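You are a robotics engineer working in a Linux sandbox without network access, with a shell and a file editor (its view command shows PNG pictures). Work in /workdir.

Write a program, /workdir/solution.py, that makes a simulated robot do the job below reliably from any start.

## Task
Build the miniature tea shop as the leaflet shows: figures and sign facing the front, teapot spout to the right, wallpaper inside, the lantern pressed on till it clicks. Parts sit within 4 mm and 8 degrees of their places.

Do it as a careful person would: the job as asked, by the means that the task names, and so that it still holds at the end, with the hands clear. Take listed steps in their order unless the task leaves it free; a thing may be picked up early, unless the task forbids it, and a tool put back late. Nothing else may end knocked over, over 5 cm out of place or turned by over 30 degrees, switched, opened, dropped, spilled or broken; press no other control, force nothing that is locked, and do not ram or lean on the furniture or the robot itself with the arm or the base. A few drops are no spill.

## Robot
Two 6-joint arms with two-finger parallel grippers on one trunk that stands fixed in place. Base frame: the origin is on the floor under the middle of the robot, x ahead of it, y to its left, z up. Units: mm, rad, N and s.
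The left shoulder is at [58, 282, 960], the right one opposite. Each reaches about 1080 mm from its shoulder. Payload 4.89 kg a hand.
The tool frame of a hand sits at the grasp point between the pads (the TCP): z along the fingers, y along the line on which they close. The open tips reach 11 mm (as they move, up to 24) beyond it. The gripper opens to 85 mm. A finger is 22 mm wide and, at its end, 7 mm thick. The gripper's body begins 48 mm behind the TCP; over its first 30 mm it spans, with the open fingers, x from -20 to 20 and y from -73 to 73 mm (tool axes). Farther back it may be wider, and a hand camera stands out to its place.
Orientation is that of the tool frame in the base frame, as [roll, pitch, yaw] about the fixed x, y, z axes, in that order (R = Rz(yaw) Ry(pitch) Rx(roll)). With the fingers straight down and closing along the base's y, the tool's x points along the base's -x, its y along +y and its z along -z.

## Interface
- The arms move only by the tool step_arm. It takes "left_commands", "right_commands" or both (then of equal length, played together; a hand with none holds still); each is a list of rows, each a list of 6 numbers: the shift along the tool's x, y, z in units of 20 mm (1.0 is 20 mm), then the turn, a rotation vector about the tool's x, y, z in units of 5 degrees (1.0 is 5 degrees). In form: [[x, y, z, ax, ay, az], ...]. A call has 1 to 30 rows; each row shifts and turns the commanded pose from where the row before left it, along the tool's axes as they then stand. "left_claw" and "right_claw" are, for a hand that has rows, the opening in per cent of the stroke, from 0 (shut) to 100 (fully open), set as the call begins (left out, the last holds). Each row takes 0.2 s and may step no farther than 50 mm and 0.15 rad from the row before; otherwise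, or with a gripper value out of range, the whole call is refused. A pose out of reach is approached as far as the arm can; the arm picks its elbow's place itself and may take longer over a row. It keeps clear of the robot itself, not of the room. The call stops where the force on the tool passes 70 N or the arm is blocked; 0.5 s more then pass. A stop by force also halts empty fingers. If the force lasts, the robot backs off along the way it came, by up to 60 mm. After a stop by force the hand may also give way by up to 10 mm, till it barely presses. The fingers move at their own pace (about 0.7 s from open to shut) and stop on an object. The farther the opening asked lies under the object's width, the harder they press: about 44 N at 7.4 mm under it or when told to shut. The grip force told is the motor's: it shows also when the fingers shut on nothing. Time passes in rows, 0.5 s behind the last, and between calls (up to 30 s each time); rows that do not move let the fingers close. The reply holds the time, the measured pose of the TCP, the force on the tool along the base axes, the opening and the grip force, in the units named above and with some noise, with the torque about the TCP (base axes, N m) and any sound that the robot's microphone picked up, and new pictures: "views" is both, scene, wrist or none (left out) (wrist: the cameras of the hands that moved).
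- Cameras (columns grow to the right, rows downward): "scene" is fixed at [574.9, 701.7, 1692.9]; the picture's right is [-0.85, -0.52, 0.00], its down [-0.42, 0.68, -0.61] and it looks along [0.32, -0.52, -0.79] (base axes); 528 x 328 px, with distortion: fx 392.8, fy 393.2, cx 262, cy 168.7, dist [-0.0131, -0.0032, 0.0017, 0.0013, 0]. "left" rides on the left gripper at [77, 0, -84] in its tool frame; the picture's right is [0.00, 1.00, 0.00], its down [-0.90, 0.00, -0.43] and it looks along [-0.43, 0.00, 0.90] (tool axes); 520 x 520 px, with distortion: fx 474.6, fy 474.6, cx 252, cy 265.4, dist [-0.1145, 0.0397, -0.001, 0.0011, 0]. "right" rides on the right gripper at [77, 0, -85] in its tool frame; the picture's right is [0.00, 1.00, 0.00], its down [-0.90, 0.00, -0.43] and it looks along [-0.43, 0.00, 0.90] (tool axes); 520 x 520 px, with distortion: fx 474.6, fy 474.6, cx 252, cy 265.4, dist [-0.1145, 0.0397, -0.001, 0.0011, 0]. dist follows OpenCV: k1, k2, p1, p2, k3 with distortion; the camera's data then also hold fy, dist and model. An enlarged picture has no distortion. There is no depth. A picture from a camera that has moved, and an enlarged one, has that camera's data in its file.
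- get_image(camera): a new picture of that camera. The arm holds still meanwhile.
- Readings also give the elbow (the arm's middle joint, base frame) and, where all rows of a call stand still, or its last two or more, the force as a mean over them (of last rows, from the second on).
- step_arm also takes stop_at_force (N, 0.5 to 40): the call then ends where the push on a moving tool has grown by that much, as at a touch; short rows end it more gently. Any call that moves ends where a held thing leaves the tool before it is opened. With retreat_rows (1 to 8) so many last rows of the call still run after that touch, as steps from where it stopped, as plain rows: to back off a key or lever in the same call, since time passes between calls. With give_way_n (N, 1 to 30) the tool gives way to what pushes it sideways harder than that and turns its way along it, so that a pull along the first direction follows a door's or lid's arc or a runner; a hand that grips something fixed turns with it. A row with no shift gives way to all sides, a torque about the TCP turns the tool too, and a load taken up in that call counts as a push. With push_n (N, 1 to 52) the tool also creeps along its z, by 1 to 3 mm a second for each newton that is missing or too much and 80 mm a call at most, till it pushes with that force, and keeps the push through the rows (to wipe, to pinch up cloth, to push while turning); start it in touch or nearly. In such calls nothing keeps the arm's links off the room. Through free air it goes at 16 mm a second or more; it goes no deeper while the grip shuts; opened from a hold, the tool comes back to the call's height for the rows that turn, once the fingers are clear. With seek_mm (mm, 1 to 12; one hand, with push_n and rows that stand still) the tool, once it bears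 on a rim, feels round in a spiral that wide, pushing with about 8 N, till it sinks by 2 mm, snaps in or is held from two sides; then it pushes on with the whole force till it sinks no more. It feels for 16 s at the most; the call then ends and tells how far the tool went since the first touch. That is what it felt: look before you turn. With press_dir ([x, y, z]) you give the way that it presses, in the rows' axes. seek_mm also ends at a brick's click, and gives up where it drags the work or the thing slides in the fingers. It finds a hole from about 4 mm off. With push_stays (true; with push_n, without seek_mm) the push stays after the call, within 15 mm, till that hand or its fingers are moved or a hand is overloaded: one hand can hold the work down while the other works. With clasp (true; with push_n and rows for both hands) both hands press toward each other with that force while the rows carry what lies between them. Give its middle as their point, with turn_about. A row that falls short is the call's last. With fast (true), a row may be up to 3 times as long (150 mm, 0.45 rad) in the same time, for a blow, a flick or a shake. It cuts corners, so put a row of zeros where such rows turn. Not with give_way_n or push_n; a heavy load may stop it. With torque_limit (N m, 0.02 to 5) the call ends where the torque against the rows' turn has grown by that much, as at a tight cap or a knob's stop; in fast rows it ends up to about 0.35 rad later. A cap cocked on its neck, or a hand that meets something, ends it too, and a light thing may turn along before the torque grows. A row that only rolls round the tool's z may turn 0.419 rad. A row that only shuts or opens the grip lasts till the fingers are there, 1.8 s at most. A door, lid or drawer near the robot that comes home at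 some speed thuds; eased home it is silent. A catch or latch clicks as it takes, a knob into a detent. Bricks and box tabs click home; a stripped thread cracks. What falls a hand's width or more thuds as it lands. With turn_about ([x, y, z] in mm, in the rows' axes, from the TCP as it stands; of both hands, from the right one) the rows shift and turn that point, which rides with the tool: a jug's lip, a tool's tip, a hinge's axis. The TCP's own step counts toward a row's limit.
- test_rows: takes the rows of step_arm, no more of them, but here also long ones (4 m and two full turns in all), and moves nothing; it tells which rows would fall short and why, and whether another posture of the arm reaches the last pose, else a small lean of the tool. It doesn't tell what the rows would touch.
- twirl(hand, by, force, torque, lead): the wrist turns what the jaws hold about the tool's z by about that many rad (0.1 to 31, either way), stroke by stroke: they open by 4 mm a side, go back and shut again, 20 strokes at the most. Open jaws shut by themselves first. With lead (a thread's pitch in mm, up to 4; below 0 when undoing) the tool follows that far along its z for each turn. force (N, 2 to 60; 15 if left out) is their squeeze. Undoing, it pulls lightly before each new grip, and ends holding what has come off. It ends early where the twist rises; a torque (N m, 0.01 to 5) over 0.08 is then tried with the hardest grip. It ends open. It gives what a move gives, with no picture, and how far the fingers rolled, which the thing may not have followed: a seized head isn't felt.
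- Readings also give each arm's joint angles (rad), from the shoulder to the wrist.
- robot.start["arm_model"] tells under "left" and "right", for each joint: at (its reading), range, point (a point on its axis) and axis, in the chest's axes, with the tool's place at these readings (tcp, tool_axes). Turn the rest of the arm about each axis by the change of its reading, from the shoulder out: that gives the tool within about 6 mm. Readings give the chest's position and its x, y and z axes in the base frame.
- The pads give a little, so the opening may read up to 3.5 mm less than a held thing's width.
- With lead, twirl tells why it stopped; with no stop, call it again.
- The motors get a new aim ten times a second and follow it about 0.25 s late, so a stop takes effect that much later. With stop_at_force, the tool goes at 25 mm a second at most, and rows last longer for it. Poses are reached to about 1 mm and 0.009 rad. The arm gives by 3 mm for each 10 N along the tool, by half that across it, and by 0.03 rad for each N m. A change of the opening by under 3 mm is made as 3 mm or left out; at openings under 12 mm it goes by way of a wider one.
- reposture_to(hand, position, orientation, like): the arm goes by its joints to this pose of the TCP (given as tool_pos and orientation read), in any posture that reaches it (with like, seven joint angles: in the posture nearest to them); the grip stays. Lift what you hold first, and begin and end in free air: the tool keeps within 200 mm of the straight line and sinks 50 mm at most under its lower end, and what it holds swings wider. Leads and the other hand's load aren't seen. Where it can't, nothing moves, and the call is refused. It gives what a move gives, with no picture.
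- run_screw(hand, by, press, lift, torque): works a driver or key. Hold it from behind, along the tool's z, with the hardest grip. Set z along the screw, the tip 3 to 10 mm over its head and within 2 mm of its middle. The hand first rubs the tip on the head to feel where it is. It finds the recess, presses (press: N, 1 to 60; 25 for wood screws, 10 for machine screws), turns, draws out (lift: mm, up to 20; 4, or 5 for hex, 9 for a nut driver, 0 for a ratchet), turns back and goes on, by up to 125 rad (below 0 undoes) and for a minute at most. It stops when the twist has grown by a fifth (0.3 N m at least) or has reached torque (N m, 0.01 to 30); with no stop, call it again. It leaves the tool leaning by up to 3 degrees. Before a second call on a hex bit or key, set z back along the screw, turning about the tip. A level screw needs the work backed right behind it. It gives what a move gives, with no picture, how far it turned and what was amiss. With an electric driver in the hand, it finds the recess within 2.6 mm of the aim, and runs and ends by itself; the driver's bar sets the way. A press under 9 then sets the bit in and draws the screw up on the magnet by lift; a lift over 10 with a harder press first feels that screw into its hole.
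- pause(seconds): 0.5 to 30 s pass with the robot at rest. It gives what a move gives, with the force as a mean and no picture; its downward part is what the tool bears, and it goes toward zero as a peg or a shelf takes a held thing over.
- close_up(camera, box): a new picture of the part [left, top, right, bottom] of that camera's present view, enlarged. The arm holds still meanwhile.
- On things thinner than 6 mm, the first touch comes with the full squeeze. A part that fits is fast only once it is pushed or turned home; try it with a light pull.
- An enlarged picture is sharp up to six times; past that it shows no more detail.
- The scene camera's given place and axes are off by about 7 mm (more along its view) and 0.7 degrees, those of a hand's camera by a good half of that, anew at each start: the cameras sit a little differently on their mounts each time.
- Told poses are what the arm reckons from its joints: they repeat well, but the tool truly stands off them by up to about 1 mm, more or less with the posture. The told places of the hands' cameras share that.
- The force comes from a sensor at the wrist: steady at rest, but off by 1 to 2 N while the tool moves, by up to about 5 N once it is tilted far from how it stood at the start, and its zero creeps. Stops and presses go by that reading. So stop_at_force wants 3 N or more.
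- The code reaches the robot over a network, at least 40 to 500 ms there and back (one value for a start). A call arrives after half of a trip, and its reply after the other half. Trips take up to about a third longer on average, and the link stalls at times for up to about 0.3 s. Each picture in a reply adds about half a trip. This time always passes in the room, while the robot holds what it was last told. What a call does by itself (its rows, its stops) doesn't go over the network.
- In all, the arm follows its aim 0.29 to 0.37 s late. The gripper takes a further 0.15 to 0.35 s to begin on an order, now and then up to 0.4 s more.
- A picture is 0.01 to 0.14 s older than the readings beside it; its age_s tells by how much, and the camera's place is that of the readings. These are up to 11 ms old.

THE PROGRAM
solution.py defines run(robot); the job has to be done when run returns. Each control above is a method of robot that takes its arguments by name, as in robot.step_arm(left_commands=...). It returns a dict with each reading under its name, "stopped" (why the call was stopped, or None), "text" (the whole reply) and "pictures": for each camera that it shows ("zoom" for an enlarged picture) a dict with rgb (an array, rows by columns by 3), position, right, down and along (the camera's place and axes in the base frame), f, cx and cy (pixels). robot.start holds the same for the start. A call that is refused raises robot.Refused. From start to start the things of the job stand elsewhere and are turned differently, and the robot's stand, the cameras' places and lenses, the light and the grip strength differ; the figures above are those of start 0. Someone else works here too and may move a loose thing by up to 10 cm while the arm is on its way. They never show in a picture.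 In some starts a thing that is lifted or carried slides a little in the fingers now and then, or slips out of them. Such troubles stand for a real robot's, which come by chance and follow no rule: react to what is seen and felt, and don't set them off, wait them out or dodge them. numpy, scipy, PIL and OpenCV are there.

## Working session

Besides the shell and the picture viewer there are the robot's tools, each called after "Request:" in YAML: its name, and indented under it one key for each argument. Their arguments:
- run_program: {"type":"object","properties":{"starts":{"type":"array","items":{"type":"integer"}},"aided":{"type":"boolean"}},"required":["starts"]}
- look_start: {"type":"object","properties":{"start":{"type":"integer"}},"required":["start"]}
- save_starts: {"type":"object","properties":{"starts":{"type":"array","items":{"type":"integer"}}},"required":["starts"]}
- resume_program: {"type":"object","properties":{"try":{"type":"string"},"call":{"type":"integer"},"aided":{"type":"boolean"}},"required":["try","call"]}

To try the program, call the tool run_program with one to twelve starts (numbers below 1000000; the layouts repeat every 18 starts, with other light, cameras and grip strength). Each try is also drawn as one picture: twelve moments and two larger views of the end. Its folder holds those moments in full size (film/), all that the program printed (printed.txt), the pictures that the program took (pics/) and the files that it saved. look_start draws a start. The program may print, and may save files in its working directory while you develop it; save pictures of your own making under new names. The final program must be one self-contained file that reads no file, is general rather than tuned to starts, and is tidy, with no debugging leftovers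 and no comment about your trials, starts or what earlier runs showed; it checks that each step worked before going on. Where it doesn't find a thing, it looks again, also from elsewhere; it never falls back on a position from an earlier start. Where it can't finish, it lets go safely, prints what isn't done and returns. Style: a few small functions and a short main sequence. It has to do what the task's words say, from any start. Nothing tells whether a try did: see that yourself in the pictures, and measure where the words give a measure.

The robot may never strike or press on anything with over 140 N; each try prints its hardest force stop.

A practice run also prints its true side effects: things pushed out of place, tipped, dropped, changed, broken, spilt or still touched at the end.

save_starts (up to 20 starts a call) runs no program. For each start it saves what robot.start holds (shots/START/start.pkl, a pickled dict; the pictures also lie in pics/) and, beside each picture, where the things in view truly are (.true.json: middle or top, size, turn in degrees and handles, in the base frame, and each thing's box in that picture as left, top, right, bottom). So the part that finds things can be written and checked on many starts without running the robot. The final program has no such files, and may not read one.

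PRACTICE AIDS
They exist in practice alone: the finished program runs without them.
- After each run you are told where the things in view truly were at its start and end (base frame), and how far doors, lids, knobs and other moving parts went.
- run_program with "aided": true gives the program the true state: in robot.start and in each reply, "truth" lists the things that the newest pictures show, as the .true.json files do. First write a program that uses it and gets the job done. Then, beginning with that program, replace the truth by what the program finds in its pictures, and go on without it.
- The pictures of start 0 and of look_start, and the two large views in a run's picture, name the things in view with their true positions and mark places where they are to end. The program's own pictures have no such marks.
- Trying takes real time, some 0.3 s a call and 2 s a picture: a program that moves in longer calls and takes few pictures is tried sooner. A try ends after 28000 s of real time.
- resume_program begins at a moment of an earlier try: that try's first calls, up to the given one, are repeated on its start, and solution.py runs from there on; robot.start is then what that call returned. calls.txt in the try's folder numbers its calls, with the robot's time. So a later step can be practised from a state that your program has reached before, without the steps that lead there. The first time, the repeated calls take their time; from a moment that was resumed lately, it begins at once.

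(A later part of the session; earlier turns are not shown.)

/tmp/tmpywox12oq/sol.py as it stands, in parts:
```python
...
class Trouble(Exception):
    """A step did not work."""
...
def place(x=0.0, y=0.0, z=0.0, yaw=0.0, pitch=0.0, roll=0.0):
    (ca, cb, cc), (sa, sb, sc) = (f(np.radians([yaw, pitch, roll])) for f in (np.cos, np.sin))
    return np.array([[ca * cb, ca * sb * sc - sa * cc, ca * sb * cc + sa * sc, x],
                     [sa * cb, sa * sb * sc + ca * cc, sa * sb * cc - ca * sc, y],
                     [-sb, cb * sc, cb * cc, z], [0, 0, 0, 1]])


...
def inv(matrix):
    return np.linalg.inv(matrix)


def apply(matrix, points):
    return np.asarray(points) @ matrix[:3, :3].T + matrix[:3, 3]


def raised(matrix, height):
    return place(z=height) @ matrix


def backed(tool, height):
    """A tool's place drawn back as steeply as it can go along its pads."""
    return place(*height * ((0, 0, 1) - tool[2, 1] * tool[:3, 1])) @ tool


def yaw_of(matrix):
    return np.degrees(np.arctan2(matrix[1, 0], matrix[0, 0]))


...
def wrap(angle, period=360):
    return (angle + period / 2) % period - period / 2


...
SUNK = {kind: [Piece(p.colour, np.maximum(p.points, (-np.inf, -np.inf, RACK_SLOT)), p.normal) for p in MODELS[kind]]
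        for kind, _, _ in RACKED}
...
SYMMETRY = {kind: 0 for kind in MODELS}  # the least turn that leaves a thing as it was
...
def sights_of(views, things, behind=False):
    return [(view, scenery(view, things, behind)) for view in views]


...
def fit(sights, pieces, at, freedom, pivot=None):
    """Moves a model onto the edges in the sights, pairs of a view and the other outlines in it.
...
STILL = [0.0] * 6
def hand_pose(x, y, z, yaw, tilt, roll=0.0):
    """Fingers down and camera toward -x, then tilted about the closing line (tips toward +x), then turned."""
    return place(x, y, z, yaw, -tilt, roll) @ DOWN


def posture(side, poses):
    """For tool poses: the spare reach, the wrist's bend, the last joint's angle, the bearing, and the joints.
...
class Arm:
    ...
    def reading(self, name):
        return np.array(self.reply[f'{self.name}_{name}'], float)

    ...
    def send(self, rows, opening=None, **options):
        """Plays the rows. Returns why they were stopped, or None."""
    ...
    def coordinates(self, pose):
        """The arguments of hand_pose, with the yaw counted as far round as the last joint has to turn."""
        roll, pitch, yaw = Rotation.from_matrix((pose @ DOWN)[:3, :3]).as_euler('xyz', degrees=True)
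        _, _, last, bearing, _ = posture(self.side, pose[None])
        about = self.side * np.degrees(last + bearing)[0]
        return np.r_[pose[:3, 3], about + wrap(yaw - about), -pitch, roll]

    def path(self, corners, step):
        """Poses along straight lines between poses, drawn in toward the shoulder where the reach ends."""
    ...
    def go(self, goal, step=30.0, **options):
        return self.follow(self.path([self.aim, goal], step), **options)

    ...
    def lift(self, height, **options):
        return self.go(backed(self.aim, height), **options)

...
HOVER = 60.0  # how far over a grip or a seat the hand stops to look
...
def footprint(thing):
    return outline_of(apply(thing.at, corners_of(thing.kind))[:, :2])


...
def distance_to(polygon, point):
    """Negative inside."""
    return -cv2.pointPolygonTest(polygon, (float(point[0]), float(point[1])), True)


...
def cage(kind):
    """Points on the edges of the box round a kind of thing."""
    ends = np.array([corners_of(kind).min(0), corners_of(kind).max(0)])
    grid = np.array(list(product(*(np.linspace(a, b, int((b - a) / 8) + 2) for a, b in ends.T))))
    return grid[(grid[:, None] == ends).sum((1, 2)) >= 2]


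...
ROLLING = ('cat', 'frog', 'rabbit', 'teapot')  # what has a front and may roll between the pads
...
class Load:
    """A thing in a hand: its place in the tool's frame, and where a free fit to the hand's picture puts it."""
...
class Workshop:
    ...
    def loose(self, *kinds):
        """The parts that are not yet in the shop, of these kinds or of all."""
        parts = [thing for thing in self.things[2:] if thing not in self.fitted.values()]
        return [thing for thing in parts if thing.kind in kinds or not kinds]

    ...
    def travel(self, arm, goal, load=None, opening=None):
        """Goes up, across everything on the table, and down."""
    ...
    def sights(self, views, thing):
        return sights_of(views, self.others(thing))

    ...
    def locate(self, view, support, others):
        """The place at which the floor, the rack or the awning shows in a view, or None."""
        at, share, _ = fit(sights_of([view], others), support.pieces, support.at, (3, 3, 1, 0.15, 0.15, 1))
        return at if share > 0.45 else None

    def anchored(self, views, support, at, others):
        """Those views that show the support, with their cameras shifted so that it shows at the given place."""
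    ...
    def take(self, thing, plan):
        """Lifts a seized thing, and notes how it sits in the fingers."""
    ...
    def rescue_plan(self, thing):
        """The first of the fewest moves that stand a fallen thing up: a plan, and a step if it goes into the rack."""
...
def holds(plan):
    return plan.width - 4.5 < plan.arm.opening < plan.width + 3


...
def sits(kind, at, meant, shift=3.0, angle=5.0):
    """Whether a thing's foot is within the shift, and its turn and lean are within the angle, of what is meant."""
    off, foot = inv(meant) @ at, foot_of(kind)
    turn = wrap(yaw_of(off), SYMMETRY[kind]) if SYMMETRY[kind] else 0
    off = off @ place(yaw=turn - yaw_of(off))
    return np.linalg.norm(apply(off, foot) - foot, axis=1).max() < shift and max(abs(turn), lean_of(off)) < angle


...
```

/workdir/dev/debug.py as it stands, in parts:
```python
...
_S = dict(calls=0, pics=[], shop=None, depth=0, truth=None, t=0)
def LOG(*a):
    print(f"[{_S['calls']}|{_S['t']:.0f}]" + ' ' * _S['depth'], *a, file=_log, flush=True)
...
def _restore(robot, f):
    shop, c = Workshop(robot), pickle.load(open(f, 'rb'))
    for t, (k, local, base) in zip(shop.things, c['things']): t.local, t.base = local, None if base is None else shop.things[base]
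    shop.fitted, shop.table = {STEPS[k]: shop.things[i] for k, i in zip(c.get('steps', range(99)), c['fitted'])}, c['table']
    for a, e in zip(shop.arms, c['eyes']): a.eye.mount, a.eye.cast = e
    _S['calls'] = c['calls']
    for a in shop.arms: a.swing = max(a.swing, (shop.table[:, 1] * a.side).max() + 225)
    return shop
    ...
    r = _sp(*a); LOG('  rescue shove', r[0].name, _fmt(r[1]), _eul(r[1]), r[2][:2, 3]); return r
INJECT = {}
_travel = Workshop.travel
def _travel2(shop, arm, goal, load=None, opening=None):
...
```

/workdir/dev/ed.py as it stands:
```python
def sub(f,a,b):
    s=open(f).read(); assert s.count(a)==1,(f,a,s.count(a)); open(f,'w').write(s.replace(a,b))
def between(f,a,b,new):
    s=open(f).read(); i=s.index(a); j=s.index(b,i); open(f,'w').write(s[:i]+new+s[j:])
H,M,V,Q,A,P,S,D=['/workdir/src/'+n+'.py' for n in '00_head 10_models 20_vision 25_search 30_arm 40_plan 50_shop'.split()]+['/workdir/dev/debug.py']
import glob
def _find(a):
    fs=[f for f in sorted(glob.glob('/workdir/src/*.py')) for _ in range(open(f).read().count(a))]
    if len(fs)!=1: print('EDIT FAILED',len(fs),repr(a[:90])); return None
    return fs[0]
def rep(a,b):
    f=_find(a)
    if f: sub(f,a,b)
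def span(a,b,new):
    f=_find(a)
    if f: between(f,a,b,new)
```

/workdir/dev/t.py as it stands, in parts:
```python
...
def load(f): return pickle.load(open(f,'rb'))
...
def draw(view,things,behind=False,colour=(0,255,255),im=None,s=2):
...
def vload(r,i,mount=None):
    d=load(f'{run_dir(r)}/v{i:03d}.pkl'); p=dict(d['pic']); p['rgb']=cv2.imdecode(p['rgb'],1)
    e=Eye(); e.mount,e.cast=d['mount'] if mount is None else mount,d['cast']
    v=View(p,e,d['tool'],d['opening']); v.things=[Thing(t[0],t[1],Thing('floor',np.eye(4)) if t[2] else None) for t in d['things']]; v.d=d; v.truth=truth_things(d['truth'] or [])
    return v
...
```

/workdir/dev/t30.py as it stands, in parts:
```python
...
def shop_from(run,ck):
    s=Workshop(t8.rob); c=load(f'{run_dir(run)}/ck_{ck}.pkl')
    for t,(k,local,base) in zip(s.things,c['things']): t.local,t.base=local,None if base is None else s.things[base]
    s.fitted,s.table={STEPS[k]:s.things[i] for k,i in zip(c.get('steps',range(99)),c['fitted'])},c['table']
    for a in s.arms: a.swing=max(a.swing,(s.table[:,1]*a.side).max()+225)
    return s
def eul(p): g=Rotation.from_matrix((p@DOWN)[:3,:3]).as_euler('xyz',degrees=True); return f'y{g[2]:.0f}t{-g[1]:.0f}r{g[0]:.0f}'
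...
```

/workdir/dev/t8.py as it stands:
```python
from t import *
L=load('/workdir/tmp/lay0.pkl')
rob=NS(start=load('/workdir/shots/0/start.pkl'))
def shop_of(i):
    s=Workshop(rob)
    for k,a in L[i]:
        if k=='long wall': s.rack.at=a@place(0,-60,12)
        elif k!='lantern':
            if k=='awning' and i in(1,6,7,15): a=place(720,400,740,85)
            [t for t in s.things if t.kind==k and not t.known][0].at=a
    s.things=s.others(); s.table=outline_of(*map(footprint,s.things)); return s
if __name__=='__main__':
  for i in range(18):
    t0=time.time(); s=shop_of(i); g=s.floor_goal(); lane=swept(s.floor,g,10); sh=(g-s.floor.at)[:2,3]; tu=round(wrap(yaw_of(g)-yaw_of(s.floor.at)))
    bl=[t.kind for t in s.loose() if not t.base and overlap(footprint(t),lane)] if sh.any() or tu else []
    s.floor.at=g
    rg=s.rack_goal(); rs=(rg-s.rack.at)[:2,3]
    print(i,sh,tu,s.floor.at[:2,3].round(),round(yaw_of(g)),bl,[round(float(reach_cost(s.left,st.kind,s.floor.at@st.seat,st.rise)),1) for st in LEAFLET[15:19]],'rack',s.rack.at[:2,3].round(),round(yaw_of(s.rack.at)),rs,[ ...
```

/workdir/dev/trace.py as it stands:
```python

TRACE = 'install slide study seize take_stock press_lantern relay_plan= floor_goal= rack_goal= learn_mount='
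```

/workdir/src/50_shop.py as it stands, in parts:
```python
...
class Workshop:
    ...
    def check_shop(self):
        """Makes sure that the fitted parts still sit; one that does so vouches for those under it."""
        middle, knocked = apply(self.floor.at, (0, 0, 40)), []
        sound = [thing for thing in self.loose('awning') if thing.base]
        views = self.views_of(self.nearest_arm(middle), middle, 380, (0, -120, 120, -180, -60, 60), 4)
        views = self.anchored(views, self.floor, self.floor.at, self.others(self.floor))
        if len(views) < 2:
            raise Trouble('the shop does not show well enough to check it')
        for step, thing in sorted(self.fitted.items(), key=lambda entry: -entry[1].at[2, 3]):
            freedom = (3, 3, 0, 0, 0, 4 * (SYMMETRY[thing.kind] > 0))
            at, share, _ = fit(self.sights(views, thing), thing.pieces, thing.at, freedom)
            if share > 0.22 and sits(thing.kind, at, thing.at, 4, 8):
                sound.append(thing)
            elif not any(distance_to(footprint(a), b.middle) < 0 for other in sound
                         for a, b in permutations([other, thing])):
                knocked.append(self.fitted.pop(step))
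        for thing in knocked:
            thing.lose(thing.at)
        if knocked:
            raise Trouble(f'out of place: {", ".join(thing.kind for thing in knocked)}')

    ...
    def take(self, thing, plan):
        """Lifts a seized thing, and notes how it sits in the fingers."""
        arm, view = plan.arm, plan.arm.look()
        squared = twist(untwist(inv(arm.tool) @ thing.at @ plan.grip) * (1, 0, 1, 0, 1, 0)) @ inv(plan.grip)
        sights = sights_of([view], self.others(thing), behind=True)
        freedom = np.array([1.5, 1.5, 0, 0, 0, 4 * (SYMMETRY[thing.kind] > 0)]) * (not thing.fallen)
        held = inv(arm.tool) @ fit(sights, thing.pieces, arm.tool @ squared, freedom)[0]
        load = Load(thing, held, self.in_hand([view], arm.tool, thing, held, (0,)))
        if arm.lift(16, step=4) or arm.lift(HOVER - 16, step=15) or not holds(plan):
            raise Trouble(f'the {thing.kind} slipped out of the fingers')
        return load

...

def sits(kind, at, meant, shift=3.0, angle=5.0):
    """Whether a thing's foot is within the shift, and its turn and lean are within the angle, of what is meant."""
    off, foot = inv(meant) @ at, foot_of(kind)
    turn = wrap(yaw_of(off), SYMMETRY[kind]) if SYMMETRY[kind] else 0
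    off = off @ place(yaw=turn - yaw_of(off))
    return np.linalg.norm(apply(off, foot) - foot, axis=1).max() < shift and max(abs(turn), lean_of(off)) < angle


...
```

```bash
cd /workdir/dev; awk -F'[][|]' '$2>=927 && $2<=942' ../runs/031_start175/log.txt | grep -v MOVED | cut -c1-260; sed -n 928,944p ../runs/031_start175/calls.txt; cat ../src/30_arm.py; ls ../runs/031_start175/film
```

```text
[927|2782]    pic v244 right views_of
[927|2782]    fallen? short wall m0.31 n1655 [838.1 -43.  825.1] up [ 1.8 -0.8  9.8] lean 11 true None 8 26s
[927|2782]    hunted short wall(825.6,-38.7,758.4,-174.5) None fallen
[927|2782] checkpoint r927
[927|2782]   rescue left w8 c1.3 y-177t-20r-5>y-74t-30r0 (891.8,514.2,750.0,-74.1) up [0. 0. 1.] R
[927|2782] seize short wall(825.6,-38.7,758.4,-174.5) Plan(1.3 left w8 yaw0 tilt-30 x5 ->(891.8,514.2,750.0,-74.1))
[932|2829]    pic v245 left seize
[932|2829]    refit short wall(825.7,-38.6,758.4,-174.5) m0.36 d[-0.1 -0.2 -0. ]
[936|2837]    ~ left {'left_claw': 0.0} pos [843.0, -46.6, 878.2] F [-1.1, -2.0, 0.4] T [0.13, -0.07, 0.05] open 7.9 
[937|2837]   pic v246 left take
[940|2847]   ~ left {} pos [892.8, 506.6, 1045.1] F [-1.0, -2.0, 0.4] T [0.13, -0.11, -0.13] open 7.9 heard: thud, thud, thud, thud
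[942|2853]   pic v247 left inspect
928 2817.6 s step_arm
929 2818.9 s step_arm
930 2827.0 s step_arm
931 2828.9 s step_arm
932 2829.2 s get_image
933 2830.7 s step_arm
934 2833.2 s step_arm
935 2834.5 s step_arm
936 2836.6 s step_arm
937 2836.9 s get_image
938 2839.1 s step_arm
939 2840.8 s step_arm
940 2846.7 s step_arm
941 2853.3 s step_arm
942 2853.6 s get_image
943 2860.8 s step_arm
944 2862.1 s step_arm
# ---------------------------------------------------------------- arms

DOWN = place(pitch=180)
SHOULDER = np.array([60.0, 420.0, 960.0])  # where the left arm's first two axes meet
STROKE = 85.0
STILL = [0.0] * 6


def hand_pose(x, y, z, yaw, tilt, roll=0.0):
    """Fingers down and camera toward -x, then tilted about the closing line (tips toward +x), then turned."""
    return place(x, y, z, yaw, -tilt, roll) @ DOWN


def posture(side, poses):
    """For tool poses: the spare reach, the wrist's bend, the last joint's angle, the bearing, and the joints.

    These are the points where the arm's middle line bends, from the wrist back to the elbow.
    """
    mirror = np.array([1, side, 1])
    axes = poses[:, :3, :3] * mirror * mirror[:, None]
    wrist = poses[:, :3, 3] * mirror - SHOULDER - 242 * axes[:, :, 2]
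    bearing = np.arctan2(wrist[:, 1], wrist[:, 0]) + np.arcsin(134 / np.hypot(wrist[:, 0], wrist[:, 1]).clip(134))
    ahead = np.c_[np.cos(bearing), np.sin(bearing), 0 * bearing]
    link = np.cross(axes[:, :, 2], np.cross((0, 0, 1), ahead))
    bend = np.linalg.norm(link, axis=1)
    link /= bend[:, None]
    end = wrist - 100 * link
    roll = np.arctan2(-(link * axes[:, :, 1]).sum(1), -(link * axes[:, :, 0]).sum(1))
    forearm = (end * ahead).sum(1) + 1j * end[:, 2]  # its end, outward and upward in the arm's plane
    span = np.abs(forearm)
    elbow = 425 * forearm / span * np.exp(1j * np.arccos(((span ** 2 + 425 ** 2 - 392 ** 2) / 850 / span).clip(-1, 1)))
    joints = [wrist, end] + [np.c_[point.real[:, None] * ahead[:, :2], point.imag] for point in (forearm, elbow)]
    return 817 - span, bend, roll, bearing, (np.stack(joints, 1) + SHOULDER) * mirror


def underside(side, poses):
    """For tool poses: points on the lower side of the wrist and the forearm."""
    joints = posture(side, poses)[-1]
    line = np.vstack([np.linspace(joints[:, i], joints[:, i + 1], count) for i, count in enumerate((4, 5, 12))])
    shell = np.vstack([(0, 0, -60)] + [ring(radius, z, count=10) for radius, z in ((18, -57), (34, -48), (46, -32))])
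    return (line.swapaxes(0, 1)[:, :, None] + shell).reshape(len(poses), -1, 3)


class Arm:
    def __init__(self, robot, name):
        self.robot, self.name, self.side = robot, name, 1 if name == 'left' else -1
        self.eye, self.reply, self.base = Eye(), robot.start, SHOULDER[:2] * (1, self.side)
        self.aim, self.heard = self.tool, []
        self.swing = 640.0  # how far to its side the forearm may go, since the table may stand by a wall

    def reading(self, name):
        return np.array(self.reply[f'{self.name}_{name}'], float)

    @property
    def tool(self):
        roll, pitch, yaw = np.degrees(self.reading('orientation'))
        return place(*self.reading('tool_pos'), yaw, pitch, roll)

    @property
    def opening(self):
        return float(self.reading('opening'))

    def distance(self, pose):
        return np.linalg.norm((self.tool - pose)[:3, 3])

    def reaches(self, poses, spare, roll_limit):
        reach, bend, roll, _, joints = posture(self.side, poses)
        return ((reach > spare) & (reach < 600) & (bend > 0.35) & (np.abs(roll) < roll_limit)
                & (joints[:, 2, 1] * self.side < self.swing) & (joints[:, 2, 2] > TABLE + 115))

    def send(self, rows, opening=None, **options):
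        """Plays the rows. Returns why they were stopped, or None."""
        if opening is not None:
            options[f'{self.name}_claw'] = float(np.clip(100 * opening / STROKE, 0, 100))
        for first in range(0, len(rows), 30):
            try:
                self.reply = self.robot.step_arm(**{f'{self.name}_commands': rows[first:first + 30]}, **options)
            except self.robot.Refused as refusal:
                self.aim = self.tool
                raise Trouble(f'a move of the {self.name} hand was refused ({refusal})') from refusal
            self.heard += [line for line in self.reply['text'].splitlines() if 'heard' in line]
            if self.reply['stopped']:
                break
        return self.reply['stopped']

    def follow(self, poses, **options):
        poses = [self.aim] + list(poses)
        rows = [(untwist(inv(a) @ b) / (20, 20, 20, 5, 5, 5)).tolist() for a, b in zip(poses, poses[1:])]
        stopped = self.send(rows + [STILL], **options)
        astray = self.distance(poses[-1]) > 5 or np.linalg.norm(untwist(inv(self.tool) @ poses[-1])[3:]) > 1
        self.aim = self.tool if stopped or astray else poses[-1]
        return stopped

    def coordinates(self, pose):
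        """The arguments of hand_pose, with the yaw counted as far round as the last joint has to turn."""
        roll, pitch, yaw = Rotation.from_matrix((pose @ DOWN)[:3, :3]).as_euler('xyz', degrees=True)
        _, _, last, bearing, _ = posture(self.side, pose[None])
        about = self.side * np.degrees(last + bearing)[0]
        return np.r_[pose[:3, 3], about + wrap(yaw - about), -pitch, roll]

    def path(self, corners, step):
        """Poses along straight lines between poses, drawn in toward the shoulder where the reach ends."""
        corners, poses = [self.coordinates(corner) for corner in corners], []
        for a, b in zip(corners, corners[1:]):
            count = int(max(np.linalg.norm((b - a)[:3]) / step, np.linalg.norm((b - a)[3:]) / 7)) + 1
            poses += [hand_pose(*point) for point in np.linspace(a, b, count + 1)[1:]]
        poses = np.array(poses)
        for _ in range(3):
            inward = self.base - poses[:, :2, 3]
            lack = (3 - posture(self.side, poses)[0]).clip(0)
            poses[:, :2, 3] += inward * (lack / np.linalg.norm(inward, axis=1))[:, None]
        return poses

    def go(self, goal, step=30.0, **options):
        return self.follow(self.path([self.aim, goal], step), **options)

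    def settle(self, goal, points=((0, 0, 0),), tolerance=0.6, tries=3):
        """Nudges the hand until the points, given in the tool's frame, are as near as that to where they belong."""
        for _ in range(tries):
            if np.linalg.norm(apply(self.tool, points) - apply(goal, points), axis=1).max() < tolerance:
                break
            self.aim = goal @ twist(0.6 * untwist(inv(goal) @ self.tool))
            self.go(goal)

    def lift(self, height, **options):
        return self.go(backed(self.aim, height), **options)

    def press(self, force, **options):
        """Pushes straight down."""
        self.send([STILL] * 4, push_n=force, press_dir=(-self.aim[2, :3]).tolist(), **options)
        self.aim = self.tool

    def grip(self, opening):
        self.send([STILL] * 3, opening)

    def look(self):
        picture = self.robot.get_image(camera=self.name)['pictures'][self.name]
        return View(picture, self.eye, self.tool, self.opening)


00_0s.png
01_108s.png
02_279s.png
03_447s.png
04_931s.png
05_1441s.png
06_1971s.png
07_2700s.png
08_3747s.png
09_4420s.png
10_5183s.png
11_5812s.png
```

```bash
cd /workdir/dev; python sum.py 031_start187 | grep -i "teapot\|TROUBLE\|INJECTED" | cut -c1-170 | head -30; python sum.py 031_start184 | grep -i "long wall\|TROUBLE\|INJECTED" | cut -c1-170 | head -30
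```

```text
: [0|0] INJECTED plan 7 {'short wall': [0.88, 0.4], 'counter': [0.37], 'awning': [0.3]}
slide floor: [53|208] !! TROUBLE the urn is not where it was
counter: [241|691] INJECTED DROP counter (861.2,-93.9,888.4,79.3)
counter: [245|697] !! TROUBLE the right hand was stopped on its way (injected drop)
short wall: [767|2131] INJECTED DROP short wall (786.7,206.6,1025.9,-179.3)
short wall: [771|2136] !! TROUBLE the left hand was stopped on its way (injected drop)
short wall: [992|2876] INJECTED DROP short wall (831.4,130.1,1015,42.2)
short wall: [996|2882] !! TROUBLE the left hand was stopped on its way (injected drop)
awning: [1141|3344] INJECTED DROP awning (735.9,278,931.8,-161.7)
awning: [1145|3350] !! TROUBLE the left hand was stopped on its way (injected drop)
: [0|0] INJECTED plan 4 {'short wall': [0.93], 'counter': [0.47]}
slide floor: [108|307] !! TROUBLE the fingers did not close on the floor
counter: [260|703] INJECTED DROP counter (901.5,-363.2,920,21.8)
counter: [264|708] !! TROUBLE the right hand was stopped on its way (injected drop)
long wall: [763|2004] inspect floor [-0.2 0.2 -0.1 0 -0 -0.1] 0.80 aside [-0.7 -1.2 -2.9 -0.2 0.4 0.1] [0.82, 0.74] [0.66] true [ 1.5 0.7 0 -0.3 0 ]
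long wall: [769|2017] seek [-1.3, 1, -14.2] it sank and bears again, or
short wall: [793|2070] INJECTED DROP short wall (731.1,221.5,1027.3,-176.7)
short wall: [797|2076] !! TROUBLE the left hand was stopped on its way (injected drop)
slide floor: [912|2489] fallen? long wall m0.36 n1567 [800.2 99.1 811.1] up [-0 -0.5 10 ] lean 3 true [ 0.8 0.9 -0.1 -0 3 ] 4 33s
slide floor: [921|2533] fallen? long wall m0.36 n2963 [800.2 99.2 811.3] up [-0 -0.5 10 ] lean 3 true [ 0.8 0.8 -0.3 -0 3 ] 8 56s
slide floor: [921|2533] hunted long wall(797.3,99.1,748,-87) floor
long wall: [937|2614] way long wall m0.39 [-0.1 5.7 0.1] 3
sign: [1124|3084] fallen? long wall m0.39 n1159 [796.5 98.8 811 ] up [-0 -0.2 10 ] lean 1 true [ 1.5 1.2 -0 -0 0 ] 4 27s
sign: [1133|3127] fallen? long wall m0.38 n2129 [796.5 98.9 810.9] up [-0 -0.2 10 ] lean 1 true [ 1.5 1.1 0.1 -0 0 ] 8 36s
sign: [1133|3127] hunted long wall(795.1,98.8,748,-87) floor
long wall: [1149|3208] way long wall m0.42 [0.1 4.5 0.1] 3
long wall: [1160|3246] end; real 3955
```

```bash
cd /workdir/dev; grep -n "teapot" ../runs/031_start187/log.txt | cut -c1-170 | head -20; cat ../runs/031_start184/printed.txt; cat > q.py <<'E'
from t import *
run='031_start187'; last=None
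for f in sorted(glob.glob(f'/workdir/runs/{run}/v*.pkl')):
    d=load(f)
    for t in d['truth'] or []:
        if 'teapot' in t['name'] and (last is None or abs(t['yaw']-last)>1): last=t['yaw']; print(d['calls'],t['centre'],t['yaw'],t['tilt'],[x['yaw'] for x in d['truth'] if 'floor' in x['name']])
E
python q.py | tail -6; sed -n 1,30p t44.py
```

```text
28:[49|162] [floor(907.3,91.6,762.0,-88.2),rack(874.7,401.5,762.0,-90.1),urn(705.0,128.9,740.0,0.0),cat(668.2,-150.2,740.0,-71.6),dresser(820.3,-222.0,740.0,-95.1),counte
289:[439|1354] install teapot
290:[439|1354]  study teapot(881.9,-229.2,740.0,-89.8)
294:[445|1370]     way teapot m0.60 [ 0.4 -0.1  0.2] 3
295:[445|1370]  seize teapot(881.7,-229.6,740.0,-89.6) Plan(0.1 right w24 yaw0 tilt-12 x1 ->(773.6,117.4,793.0,-88.3))
297:[448|1381]     refit teapot(882.0,-229.8,740.0,-89.6) m0.63 d[0.2 0.3 0. ]
303:[463|1407]    lowered teapot True [-0.2  0.8  0.4  0.1  0.2  0. ]
304:[466|1411]  study teapot(773.7,117.7,793.0,-88.3)
308:[475|1438]     way teapot m0.58 [-0.5  0.8  0.6] 3
309:[475|1438]    sits teapot True [-0.4  0.8  0.1  0.  -0.5  0.6]
310:[475|1438]    placed teapot true-meant [ 1.3 -0.3  0.  -0.7  0. ]
Mishap: the fingers did not close on the floor.
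Mishap: the right hand was stopped on its way (injected drop).
Mishap: the left hand was stopped on its way (injected drop).
Mishap: out of place: long wall.
Mishap: out of place: long wall.
4 [882.0, -231.0, 753.0] -90.0 0 [-88.0]
774 [774.0, 116.0, 806.0] -80.0 0 [-89.0]
# the floor is moved at a random step
from dry import *
for i in range(int(sys.argv[1]),int(sys.argv[2])):
    r=np.random.default_rng(i); s=t8.shop_of(i%18); n=[0,2,6,12,15,16,17,18,19][i%9]; inst0=s.install; st={}
    def install(step,s=s,inst0=inst0):
        if STEPS.index(step)>=n and not st:
            for _ in range(999):
                a=r.uniform(-1.6,1.6); at=place(*r.uniform(50,100)*np.r_[np.cos(a),np.sin(a)])@s.floor.at@place(yaw=r.uniform(-16,16))
                if not any(overlap(outline_of(footprint(Thing('floor',at)),margin=5),footprint(o)) for o in s.others(s.floor) if not o.base): s.floor.at=at; break
            st['at']=s.floor.at[:2,3].round(); s.fetch_floor()
        inst0(step)
    s.install=install; o=dry(s); print(i,n,st.get('at'),' '.join(w for w in o.split() if not w.startswith('r:')),flush=True)
```

```bash
cd /workdir/dev; cat t43.py | head -30
```

```text
from t import *
import collections,re
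pos,neg=collections.defaultdict(list),collections.defaultdict(list)
for d in sorted(glob.glob('/workdir/runs/02[89]*')):
    run=d.split('/')[-1]; L=open(d+'/log.txt').read().split('\n')
    for i,l in enumerate(L):
        if 'checked' in l and 'checked' not in L[i-1]:
            ids=[int(re.search(r'pic v(\d+)',x)[1]) for x in L[:i] if 'pic v' in x][-4:]
            vs=[vload(run,k) for k in ids]; things=vs[0].things; fl=things[0]
            vs=Workshop.anchored(NS(locate=lambda *a:Workshop.locate(None,*a)),vs,fl,fl.at,things[1:])
            for th in things[2:]:
                if distance_to(footprint(fl),th.middle)>0: continue
                si=sights_of(vs,[o for o in things if o is not th]); turn=4.5*(SYMMETRY[th.kind]>0)
                at,sh,n=fit(si,th.pieces,th.at,(3,3,0,0,0,turn)); pos[th.kind].append((round(sh,2),run[-3:]))
                if len(neg[th.kind])<15:
                    at,sh,n=fit(si,th.pieces,place(*np.random.choice([-22,22],2))@th.at,(3,3,0,0,0,turn)); neg[th.kind].append(round(sh,2))
for k in pos: print(k,' '.join(f'{a}@{b}' for a,b in sorted(pos[k])[:4]),'med',sorted(pos[k])[len(pos[k])//2][0],'neg',sorted(neg[k])[-3:])
```

```bash
cd /workdir/dev; cat > t46.py <<'E'
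from t import *
import collections,re
err=collections.defaultdict(list)
for d in sorted(glob.glob('/workdir/runs/031*')):
    run=d.split('/')[-1]; n=len(glob.glob(d+'/v*.pkl'))
    if run[-3:]=='175': continue
    ids=[i for i in range(n) if 'check_shop' in load(f'{d}/v{i:03d}.pkl')['by'][:3]]
    for g in np.split(ids,np.where(np.diff(ids)>1)[0]+1):
        if not len(g): continue
        vs=[vload(run,k) for k in g]; things=vs[0].things; fl=things[0]; T=[t for v in vs for t in v.truth]; tf=[t for t in T if t.kind=='floor'][0]
        vs=Workshop.anchored(NS(locate=lambda *a:Workshop.locate(None,*a)),vs,fl,fl.at,things[1:])
        for th in things[2:]:
            if th.kind not in ROLLING or distance_to(footprint(fl),th.middle)>0: continue
            tt=[t for t in T if t.kind==th.kind]
            if not tt: continue
            true=wrap(yaw_of(tt[0].at)-yaw_of(tf.at)); si=sights_of(vs,[o for o in things if o is not th]); row=[]
            for off in (0,12):
                at,sh,c=fit(si,th.pieces,th.at@place(yaw=off),(3,3,0,0,0,12)); row+=[round(wrap(yaw_of(at)-yaw_of(fl.at))-true,1)]
            err[th.kind].append((*row,round(true),round(sh,2),c,int(run[-3:])))
for k,e in err.items():
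    e=np.array(e); print(k,len(e),'mean',e[:,:2].mean(0),'sd',e[:,:2].std(0),'max',abs(e[:,:2]).max(0),'true max',abs(e[:,2]).max(), e[abs(e[:,2])>4][:,[0,2]].tolist())
E
python t46.py
```

```text
cat 38 mean [-0.48 -0.08] sd [0.62 0.65] max [2.1 1.4] true max 1.0 []
teapot 33 mean [0.21 0.47] sd [0.45 0.42] max [1.2 1.4] true max 10.0 [[-0.0, 10.0], [0.1, 10.0], [0.2, 10.0], [-0.5, 10.0]]
frog 32 mean [1.18 1.61] sd [0.52 0.6 ] max [2.1 2.8] true max 4.0 []
rabbit 32 mean [1.11 1.26] sd [0.39 0.4 ] max [1.9 2. ] true max 2.0 []
```

```bash
cd /workdir/dev; cat build.sh; cat > /tmp/e.py <<'E'
from ed import *
rep('''            freedom = (3, 3, 0, 0, 0, 4 * (SYMMETRY[thing.kind] > 0))
            at, share, _ = fit(self.sights(views, thing), thing.pieces, thing.at, freedom)
            if share > 0.22 and sits(thing.kind, at, thing.at, 4, 8):
''','''            lean, turn = 2 * (thing.kind in SUNK), 12 if thing.kind in ROLLING else 4 * (SYMMETRY[thing.kind] > 0)
            at, share, _ = fit(self.sights(views, thing), thing.pieces, thing.at, (3, 3, 0, lean, 0, turn))
            if share > 0.22 and sits(thing.kind, at, thing.at, 4, 6.5):
''')
E
PYTHONPATH=. python /tmp/e.py
cat > e9.py <<'E'
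def experiment(robot):
    arm = Arm(robot, 'left')
    arm.send([STILL] * 3)
    print('start', arm.reading('tool_pos'), arm.reading('force'), arm.reading('wrist_torque').tolist(), arm.opening)
    for h in (2, 2, 4, 4, 4, 10):
        arm.lift(h, step=4); arm.send([STILL] * 3)
        print(arm.reading('tool_pos'), arm.reading('force'), arm.reading('wrist_torque').tolist(), arm.opening, arm.heard)
    robot.close_up(camera='scene', box=[180, 60, 380, 184])
E
cd ..; bash dev/build.sh dev dev/e9.py
```

```text
#!/bin/bash
# build.sh            -> final file;  build.sh dev [experiment.py] -> with the logging harness
cd /workdir; cat src/*.py > solution.py
if [ "$1" = dev ]; then cat dev/trace.py dev/debug.py $2 >> solution.py; fi
python -m py_compile solution.py
```

Request:
resume_program:
  try: "031_start175"
  call: 937

```text
start 175: the program ran to its end; ended at 2856 s after 14 calls; force stops 0; side effects: shop side wall is still touched; picture: runs/032_start175/film.png
truly, at the start (base frame, mm): miniature shop floor middle [857.0, 111.0, 755.0], turned -85.0 degrees; miniature dresser middle [980.0, -302.0, 776.0], turned 123.0 degrees; miniature counter middle [937.0, -82.0, 760.0], turned -176.0 degrees; miniature tea urn middle [805.0, -209.0, 767.0], turned -108.0 degrees; miniature teapot middle [864.0, -141.0, 753.0], turned -94.0 degrees; miniature cake middle [842.0, -433.0, 749.0], turned 69.0 degrees; miniature table middle [1005.0, -162.0, 758.0], turned -85.0 degrees; miniature stool middle [670.0, 49.0, 753.0], turned 25.0 degrees; miniature stool middle [870.0, -350.0, 753.0], turned 172.0 degrees; miniature plant pot middle [730.0, -103.0, 760.0], turned -115.0 degrees; miniature bush middle [715.0, -327.0, 762.0],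 turned -65.0 degrees; miniature lamp post middle [933.0, -219.0, 777.0], turned 1.0 degrees; small cat figure middle [720.0, -172.0, 769.0], turned -73.0 degrees; small frog figure middle [670.0, -113.0, 768.0], turned -171.0 degrees; small rabbit figure middle [685.0, -254.0, 775.0], turned -170.0 degrees; long miniature wall middle [909.0, 456.0, 813.0], turned -74.0 degrees
truly, at the end (base frame, mm): miniature shop floor middle [787.0, 84.0, 755.0], turned -85.0 degrees; miniature dresser middle [836.0, 166.0, 798.0], turned -86.0 degrees; miniature counter middle [793.0, 84.0, 782.0], turned 94.0 degrees; miniature tea urn middle [848.0, 8.0, 789.0], turned 167.0 degrees; miniature cake middle [796.0, 45.0, 802.0], turned 139.0 degrees; miniature stool middle [726.0, 94.0, 775.0], turned -61.0 degrees; miniature bush middle [728.0, 26.0, 815.0], turned -150.0 degrees; miniature lamp post middle [733.0, -33.0, 799.0], turned 150.0 degrees; small cat figure middle [840.0, 88.0, 791.0], turned -85.0 degrees; small rabbit figure middle [727.0, 95.0, 815.0], turned -86.0 degrees; long miniature wall middle [869.0, 90.0, 811.0], turned -85.0 degrees; short miniature wall middle [819.0, 213.0, 816.0], turned 5.0 degrees; short miniature wall middle [838.0, -46.0, 851.0], turned -175.0 degrees; striped awning middle [680.0, 426.0, 745.0], turned 84.0 degrees; shop sign middle [794.0, 424.0, 772.0], turned -74.0 degrees; leaflet middle [1182.0, -195.0, 873.0], turned -86.0 degrees
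start [842.9 -46.6 878.2] [-1.  -2.   0.3] [0.12, -0.07, 0.06] 7.9
[842.8 -47.  880.4] [-0.7 -2.1 -0.2] [0.16, -0.08, 0.02] 7.9 []
[843.1 -47.2 882.3] [-1.1 -2.  -0.5] [0.19, -0.12, 0.02] 7.9 []
[843.2 -47.  886.2] [-1.4 -1.9 -1.1] [0.15, -0.17, -0.02] 7.9 []
[843.4 -48.1 890.5] [-0.4 -1.7 -0.4] [0.18, 0.0, 0.02] 7.9 []
[843.3 -48.2 894.4] [-1.5 -1.8 -0.4] [0.13, -0.16, -0.01] 7.9 []
[843.4 -49.3 904.1] [-1.2 -1.3 -1. ] [0.17, -0.13, 0.03] 7.9 []
```

```bash
cd /workdir/dev; cat > q.py <<'E'
from t30 import *
s=shop_from('031_start175','r927'); th=[t for t in s.loose() if t.fallen][0]
plan,step=s.rescue_plan(th); arm=plan.arm
pose=backed(th.at@plan.grip,60); arm.aim=pose
load=Load(th,inv(plan.grip),None)
def follow(poses,**k):
    sp,bend,roll,bearing,j=posture(arm.side,poses)
    for p,a,b,c,d,e in zip(poses,sp,bend,roll,bearing,j): print(p[:3,3].round(),eul(p),round(a),round(b,2),round(c,2),round(d,2),e[:3,2].round(),apply(p@load.held,cage(th.kind))[:,2].min().round())
    sys.exit()
arm.follow=follow
s.travel(arm,raised(plan.goal@plan.grip,36),load,8)
E
python q.py
```

```text
[843. -51. 968.] y-177t-20r-5 36 0.97 -2.65 -0.46 [1195. 1169. 1169.] 842.0
[843. -51. 998.] y-177t-20r-5 27 0.97 -2.65 -0.46 [1225. 1199. 1199.] 872.0
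[ 843.  -51. 1028.] y-177t-20r-5 18 0.97 -2.65 -0.46 [1254. 1228. 1228.] 901.0
[ 843.  -51. 1028.] y-177t-20r-5 18 0.97 -2.65 -0.46 [1254. 1228. 1228.] 901.0
[ 846.  -19. 1028.] y-171t-20r-5 29 0.97 -2.57 -0.43 [1254. 1228. 1228.] 902.0
[ 849.   14. 1028.] y-165t-21r-4 39 0.96 -2.5 -0.4 [1253. 1228. 1228.] 902.0
[ 852.   47. 1028.] y-159t-22r-4 47 0.95 -2.43 -0.37 [1252. 1229. 1229.] 902.0
[ 855.   80. 1028.] y-153t-22r-4 54 0.95 -2.35 -0.34 [1251. 1229. 1229.] 902.0
[ 858.  113. 1028.] y-147t-23r-3 60 0.94 -2.28 -0.31 [1250. 1229. 1229.] 902.0
[ 861.  146. 1028.] y-141t-23r-3 65 0.93 -2.21 -0.27 [1249. 1230. 1230.] 903.0
[ 864.  179. 1028.] y-135t-24r-3 67 0.93 -2.14 -0.24 [1248. 1230. 1230.] 903.0
[ 867.  212. 1028.] y-129t-25r-3 69 0.92 -2.06 -0.2 [1247. 1231. 1231.] 903.0
[ 870.  245. 1028.] y-123t-25r-2 68 0.91 -1.99 -0.17 [1246. 1232. 1232.] 904.0
[ 873.  278. 1028.] y-116t-26r-2 66 0.91 -1.92 -0.13 [1245. 1233. 1233.] 904.0
[ 876.  311. 1028.] y-110t-26r-2 63 0.9 -1.84 -0.1 [1244. 1235. 1235.] 904.0
[ 878.  344. 1028.] y-104t-27r-1 58 0.89 -1.77 -0.06 [1243. 1236. 1236.] 904.0
[ 881.  377. 1028.] y-98t-28r-1 51 0.89 -1.7 -0.03 [1242. 1238. 1238.] 905.0
[ 884.  410. 1028.] y-92t-28r-1 43 0.88 -1.62 0.01 [1241. 1240. 1240.] 905.0
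[ 887.  443. 1028.] y-86t-29r-1 33 0.88 -1.55 0.05 [1240. 1242. 1242.] 906.0
[ 890.  476. 1028.] y-80t-29r-0 21 0.87 -1.47 0.09 [1238. 1244. 1244.] 906.0
[ 893.  509. 1028.] y-74t-30r-0 8 0.87 -1.39 0.12 [1237. 1246. 1246.] 906.0
[ 893.  509. 1028.] y-74t-30r-0 8 0.87 -1.39 0.12 [1237. 1246. 1246.] 906.0
[ 893.  509. 1028.] y-74t-30r-0 8 0.87 -1.39 0.12 [1237. 1246. 1246.] 906.0
```

```bash
cd /workdir/dev; cat > e9.py <<'E'
def experiment(robot):
    shop = _restore(robot, '/workdir/runs/031_start175/ck_r927.pkl')
    th = [t for t in shop.loose() if t.fallen][0]
    plan, step = shop.rescue_plan(th); arm = plan.arm
    def tell(n):
        print(n, arm.reading('tool_pos'), arm.aim[:3, 3], arm.reading('force'), arm.reading('wrist_torque').tolist(), arm.heard, arm.reading('joint angles').tolist())
        cv2.imwrite(f'z{n}.png', robot.close_up(camera='scene', box=[150, 100, 350, 224])['pictures']['zoom']['rgb'][..., ::-1])
    tell(0)
    load = shop.take(th, plan); tell(1)
    def follow(poses, **k):
        del arm.follow
        for i, part in enumerate((poses[:4], poses[4:7], poses[7:12], poses[12:])):
            arm.follow(part); tell(2 + i)
    arm.follow = follow
    shop.travel(arm, raised(plan.goal @ inv(load.held), 36), load)
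E
cd ..; bash dev/build.sh dev dev/e9.py
```

```text
(no output)
```

Request:
resume_program:
  try: "031_start175"
  call: 937

```text
start 175: the program ran to its end; ended at 2864 s after 14 calls; force stops 0; side effects: shop stool on the floor; shop side wall is still touched; picture: runs/033_start175/film.png
truly, at the start (base frame, mm): miniature shop floor middle [857.0, 111.0, 755.0], turned -85.0 degrees; miniature dresser middle [980.0, -302.0, 776.0], turned 123.0 degrees; miniature counter middle [937.0, -82.0, 760.0], turned -176.0 degrees; miniature tea urn middle [805.0, -209.0, 767.0], turned -108.0 degrees; miniature teapot middle [864.0, -141.0, 753.0], turned -94.0 degrees; miniature cake middle [842.0, -433.0, 749.0], turned 69.0 degrees; miniature table middle [1005.0, -162.0, 758.0], turned -85.0 degrees; miniature stool middle [670.0, 49.0, 753.0], turned 25.0 degrees; miniature stool middle [870.0, -350.0, 753.0], turned 172.0 degrees; miniature plant pot middle [730.0, -103.0, 760.0], turned -115.0 degrees; miniature bush middle [715.0, -327.0, 762.0], turned -65.0 degrees; miniature lamp post middle [933.0, -219.0, 777.0], turned 1.0 degrees; small cat figure middle [720.0, -172.0, 769.0], turned -73.0 degrees; small frog figure middle [670.0, -113.0, 768.0], turned -171.0 degrees; small rabbit figure middle [685.0, -254.0, 775.0], turned -170.0 degrees; long miniature wall middle [909.0, 456.0, 813.0], turned -74.0 degrees
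truly, at the end (base frame, mm): miniature shop floor middle [820.0, 67.0, 755.0], turned -89.0 degrees; miniature dresser middle [876.0, 147.0, 800.0], turned -89.0 degrees; miniature counter middle [826.0, 68.0, 782.0], turned 91.0 degrees; miniature tea urn middle [861.0, 2.0, 792.0], turned 171.0 degrees; miniature teapot middle [826.0, 105.0, 806.0], turned -86.0 degrees; miniature cake middle [827.0, 30.0, 802.0], turned 137.0 degrees; miniature table middle [760.0, 129.0, 780.0], turned -27.0 degrees; miniature stool middle [141.0, -655.0, 13.0], turned -146.0 degrees; miniature plant pot middle [739.0, 31.0, 777.0], turned -158.0 degrees; miniature bush middle [627.0, 68.0, 754.0], turned 134.0 degrees; miniature lamp post middle [721.0, -19.0, 767.0], turned -57.0 degrees; small cat figure middle [863.0, 93.0, 788.0], turned -113.0 degrees; small frog figure middle [759.0, 175.0, 808.0], turned -91.0 degrees; small rabbit figure middle [648.0, 96.0, 758.0], turned 49.0 degrees; long miniature wall middle [902.0, 69.0, 811.0], turned -89.0 degrees; short miniature wall middle [861.0, 194.0, 816.0], turned 1.0 degrees
0 [842.8 -46.5 878.3] [842.8 -46.5 878.3] [-1.1 -2.   0.6] [0.12, -0.06, 0.05] [] [0.452, 1.051, 0.0, 0.756, 2.07, 1.805, -2.653]
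1 [843.9 -52.9 938.6] [843.2 -51.  938. ] [ -0.9  -1.7 -10.9] [-1.03, -0.33, 0.11] [] [0.457, 1.023, 0.0, 0.656, 1.951, 1.801, -2.644]
2 [ 841.7  -52.1 1031.8] [ 841.7  -52.1 1031.8] [-1.5 -0.8 -0.2] [0.09, -0.14, -0.01] ['heard: thud, thud'] [0.464, 1.049, 0.0, 0.361, 1.66, 1.831, -2.648]
3 [ 853.    48.4 1021.6] [ 853.    48.4 1021.6] [-0.8 -2.  -0.2] [0.21, -0.07, 0.03] ['heard: thud, thud', 'heard: thud'] [0.363, 0.881, 0.0, 0.709, 1.834, 1.852, -2.429]
4 [ 866.9  212.9 1026.7] [ 866.7  212.7 1027.7] [-1.8 -0.7 -0.4] [0.07, -0.2, -0.07] ['heard: thud, thud', 'heard: thud'] [0.201, 0.801, 0.0, 0.834, 1.801, 1.963, -2.065]
5 [ 892.5  509.1 1024.6] [ 893.2  509.4 1027.7] [-0.8 -1.3  0.1] [0.06, -0.11, -0.1] ['heard: thud, thud', 'heard: thud'] [-0.126, 1.061, 0.0, 0.314, 1.29, 2.082, -1.396]
```

```bash
cd /workdir/dev; python - <<'E'
from t import *
a=[cv2.imread(f'/workdir/runs/033_start175/z{i}.png') for i in (0,1)]
v=vload('031_start175',246); b=draw(v,v.things,True,s=1)[::-1,::-1]
v=vload('031_start175',243); c=draw(v,[],True,s=1)[::-1,::-1]
cv2.imwrite('/workdir/tmp/a.png',np.hstack([np.vstack(a),cv2.resize(b,(656,656)),cv2.resize(c,(656,656))]))
E
```

```text
(no output)
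```

View /workdir/tmp/a.png

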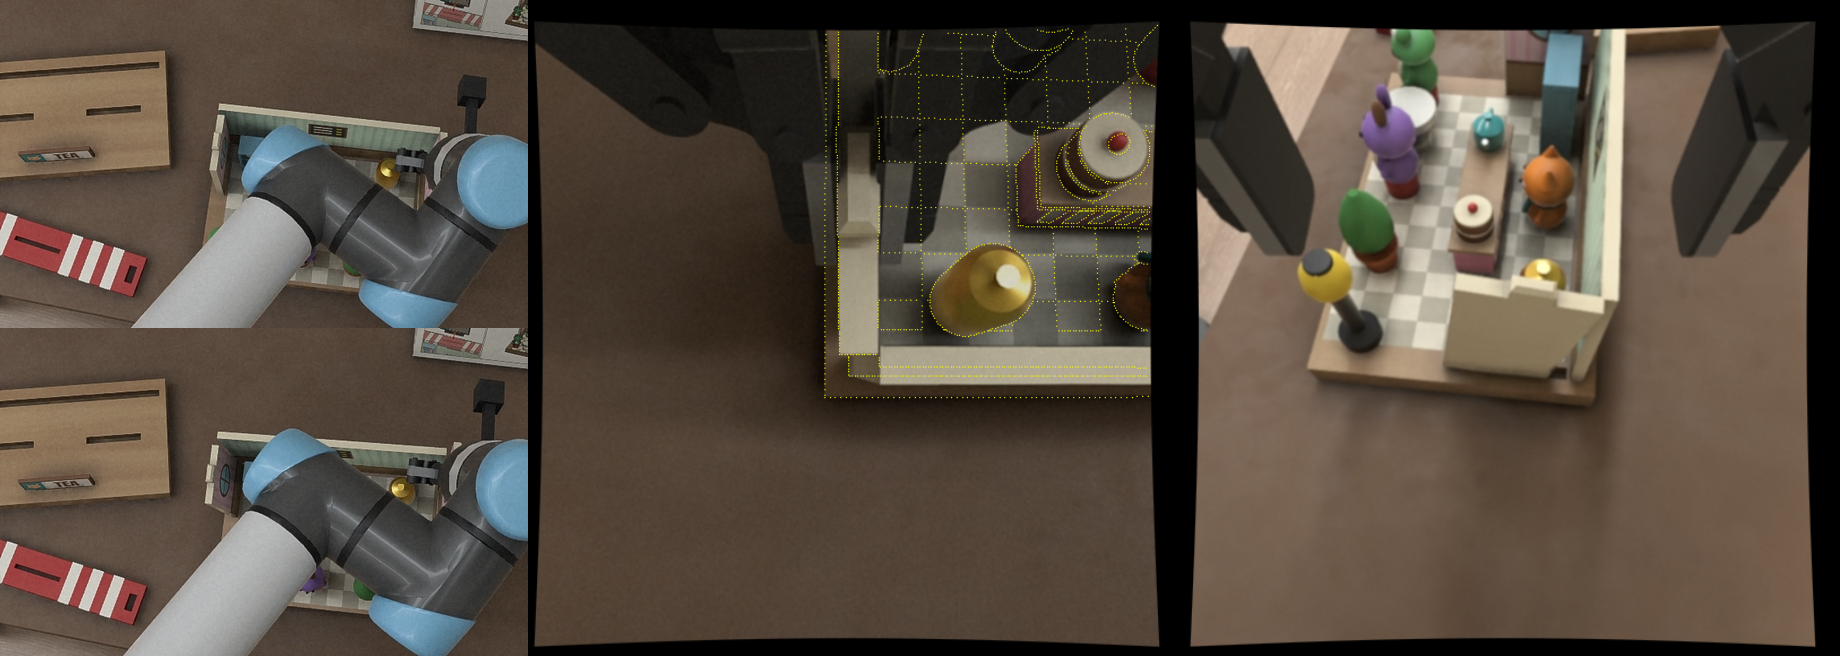

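```bash
cd /workdir/dev; cat > /tmp/e.py <<'E'
from ed import *
rep('''        if arm.lift(16, step=4) or arm.lift(HOVER - 16, step=15) or not holds(plan):
''','''        pull_free(arm, load)
        if arm.lift(HOVER - 16, step=15) or not holds(plan):
''')
rep('''def sits(kind, at, meant,''','''def pull_free(arm, load):
    """Lifts a load a little. If it is so heavy that its support must hang on it, it is set back and straightened."""
    unloaded, level = arm.reading('force')[2], hand_pose(*arm.coordinates(arm.aim)[:5])
    foot = place(*((arm.aim - level) @ load.held)[:3, 3]) @ level @ load.held
    for start in [arm.aim] + [foot @ place(roll=roll) @ inv(load.held) for roll in (0, 2, -2)]:
        if arm.follow(arm.path([arm.aim, start, backed(start, 16)], 4)):
            raise Trouble(f'the {load.thing.kind} slipped out of the fingers')
        if unloaded - arm.reading('force')[2] < 3.5:
            return
        arm.go(start, step=4)
    raise Trouble(f'the {load.thing.kind} is jammed')


def sits(kind, at, meant,''')
sub(D,"INJECT = {}\n","""_pf = pull_free
def pull_free(arm, load):
    f, c = arm.reading('force')[2], _S['calls']
    try: _pf(arm, load)
    finally: LOG('  weight', load.thing.kind, round(f - arm.reading('force')[2], 1), 'calls', _S['calls'] - c)
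INJECT = {}
""")
E
PYTHONPATH=. python /tmp/e.py
cat > e9.py <<'E'
def experiment(robot):
    shop = _restore(robot, '/workdir/runs/031_start175/ck_r927.pkl')
    th = [t for t in shop.loose() if t.fallen][0]
    plan, step = shop.rescue_plan(th); arm = plan.arm
    send = arm.send
    def send2(*a, **k):
        r = send(*a, **k); print(arm.reading('tool_pos'), arm.reading('force'), arm.reading('wrist_torque').tolist(), arm.heard); return r
    arm.send = send2
    robot.close_up(camera='scene', box=[150, 100, 350, 224])
    load = shop.take(th, plan)
    shop.travel(arm, raised(plan.goal @ inv(load.held), 36), load)
E
cd ..; bash dev/build.sh dev dev/e9.py
```

```text
(no output)
```

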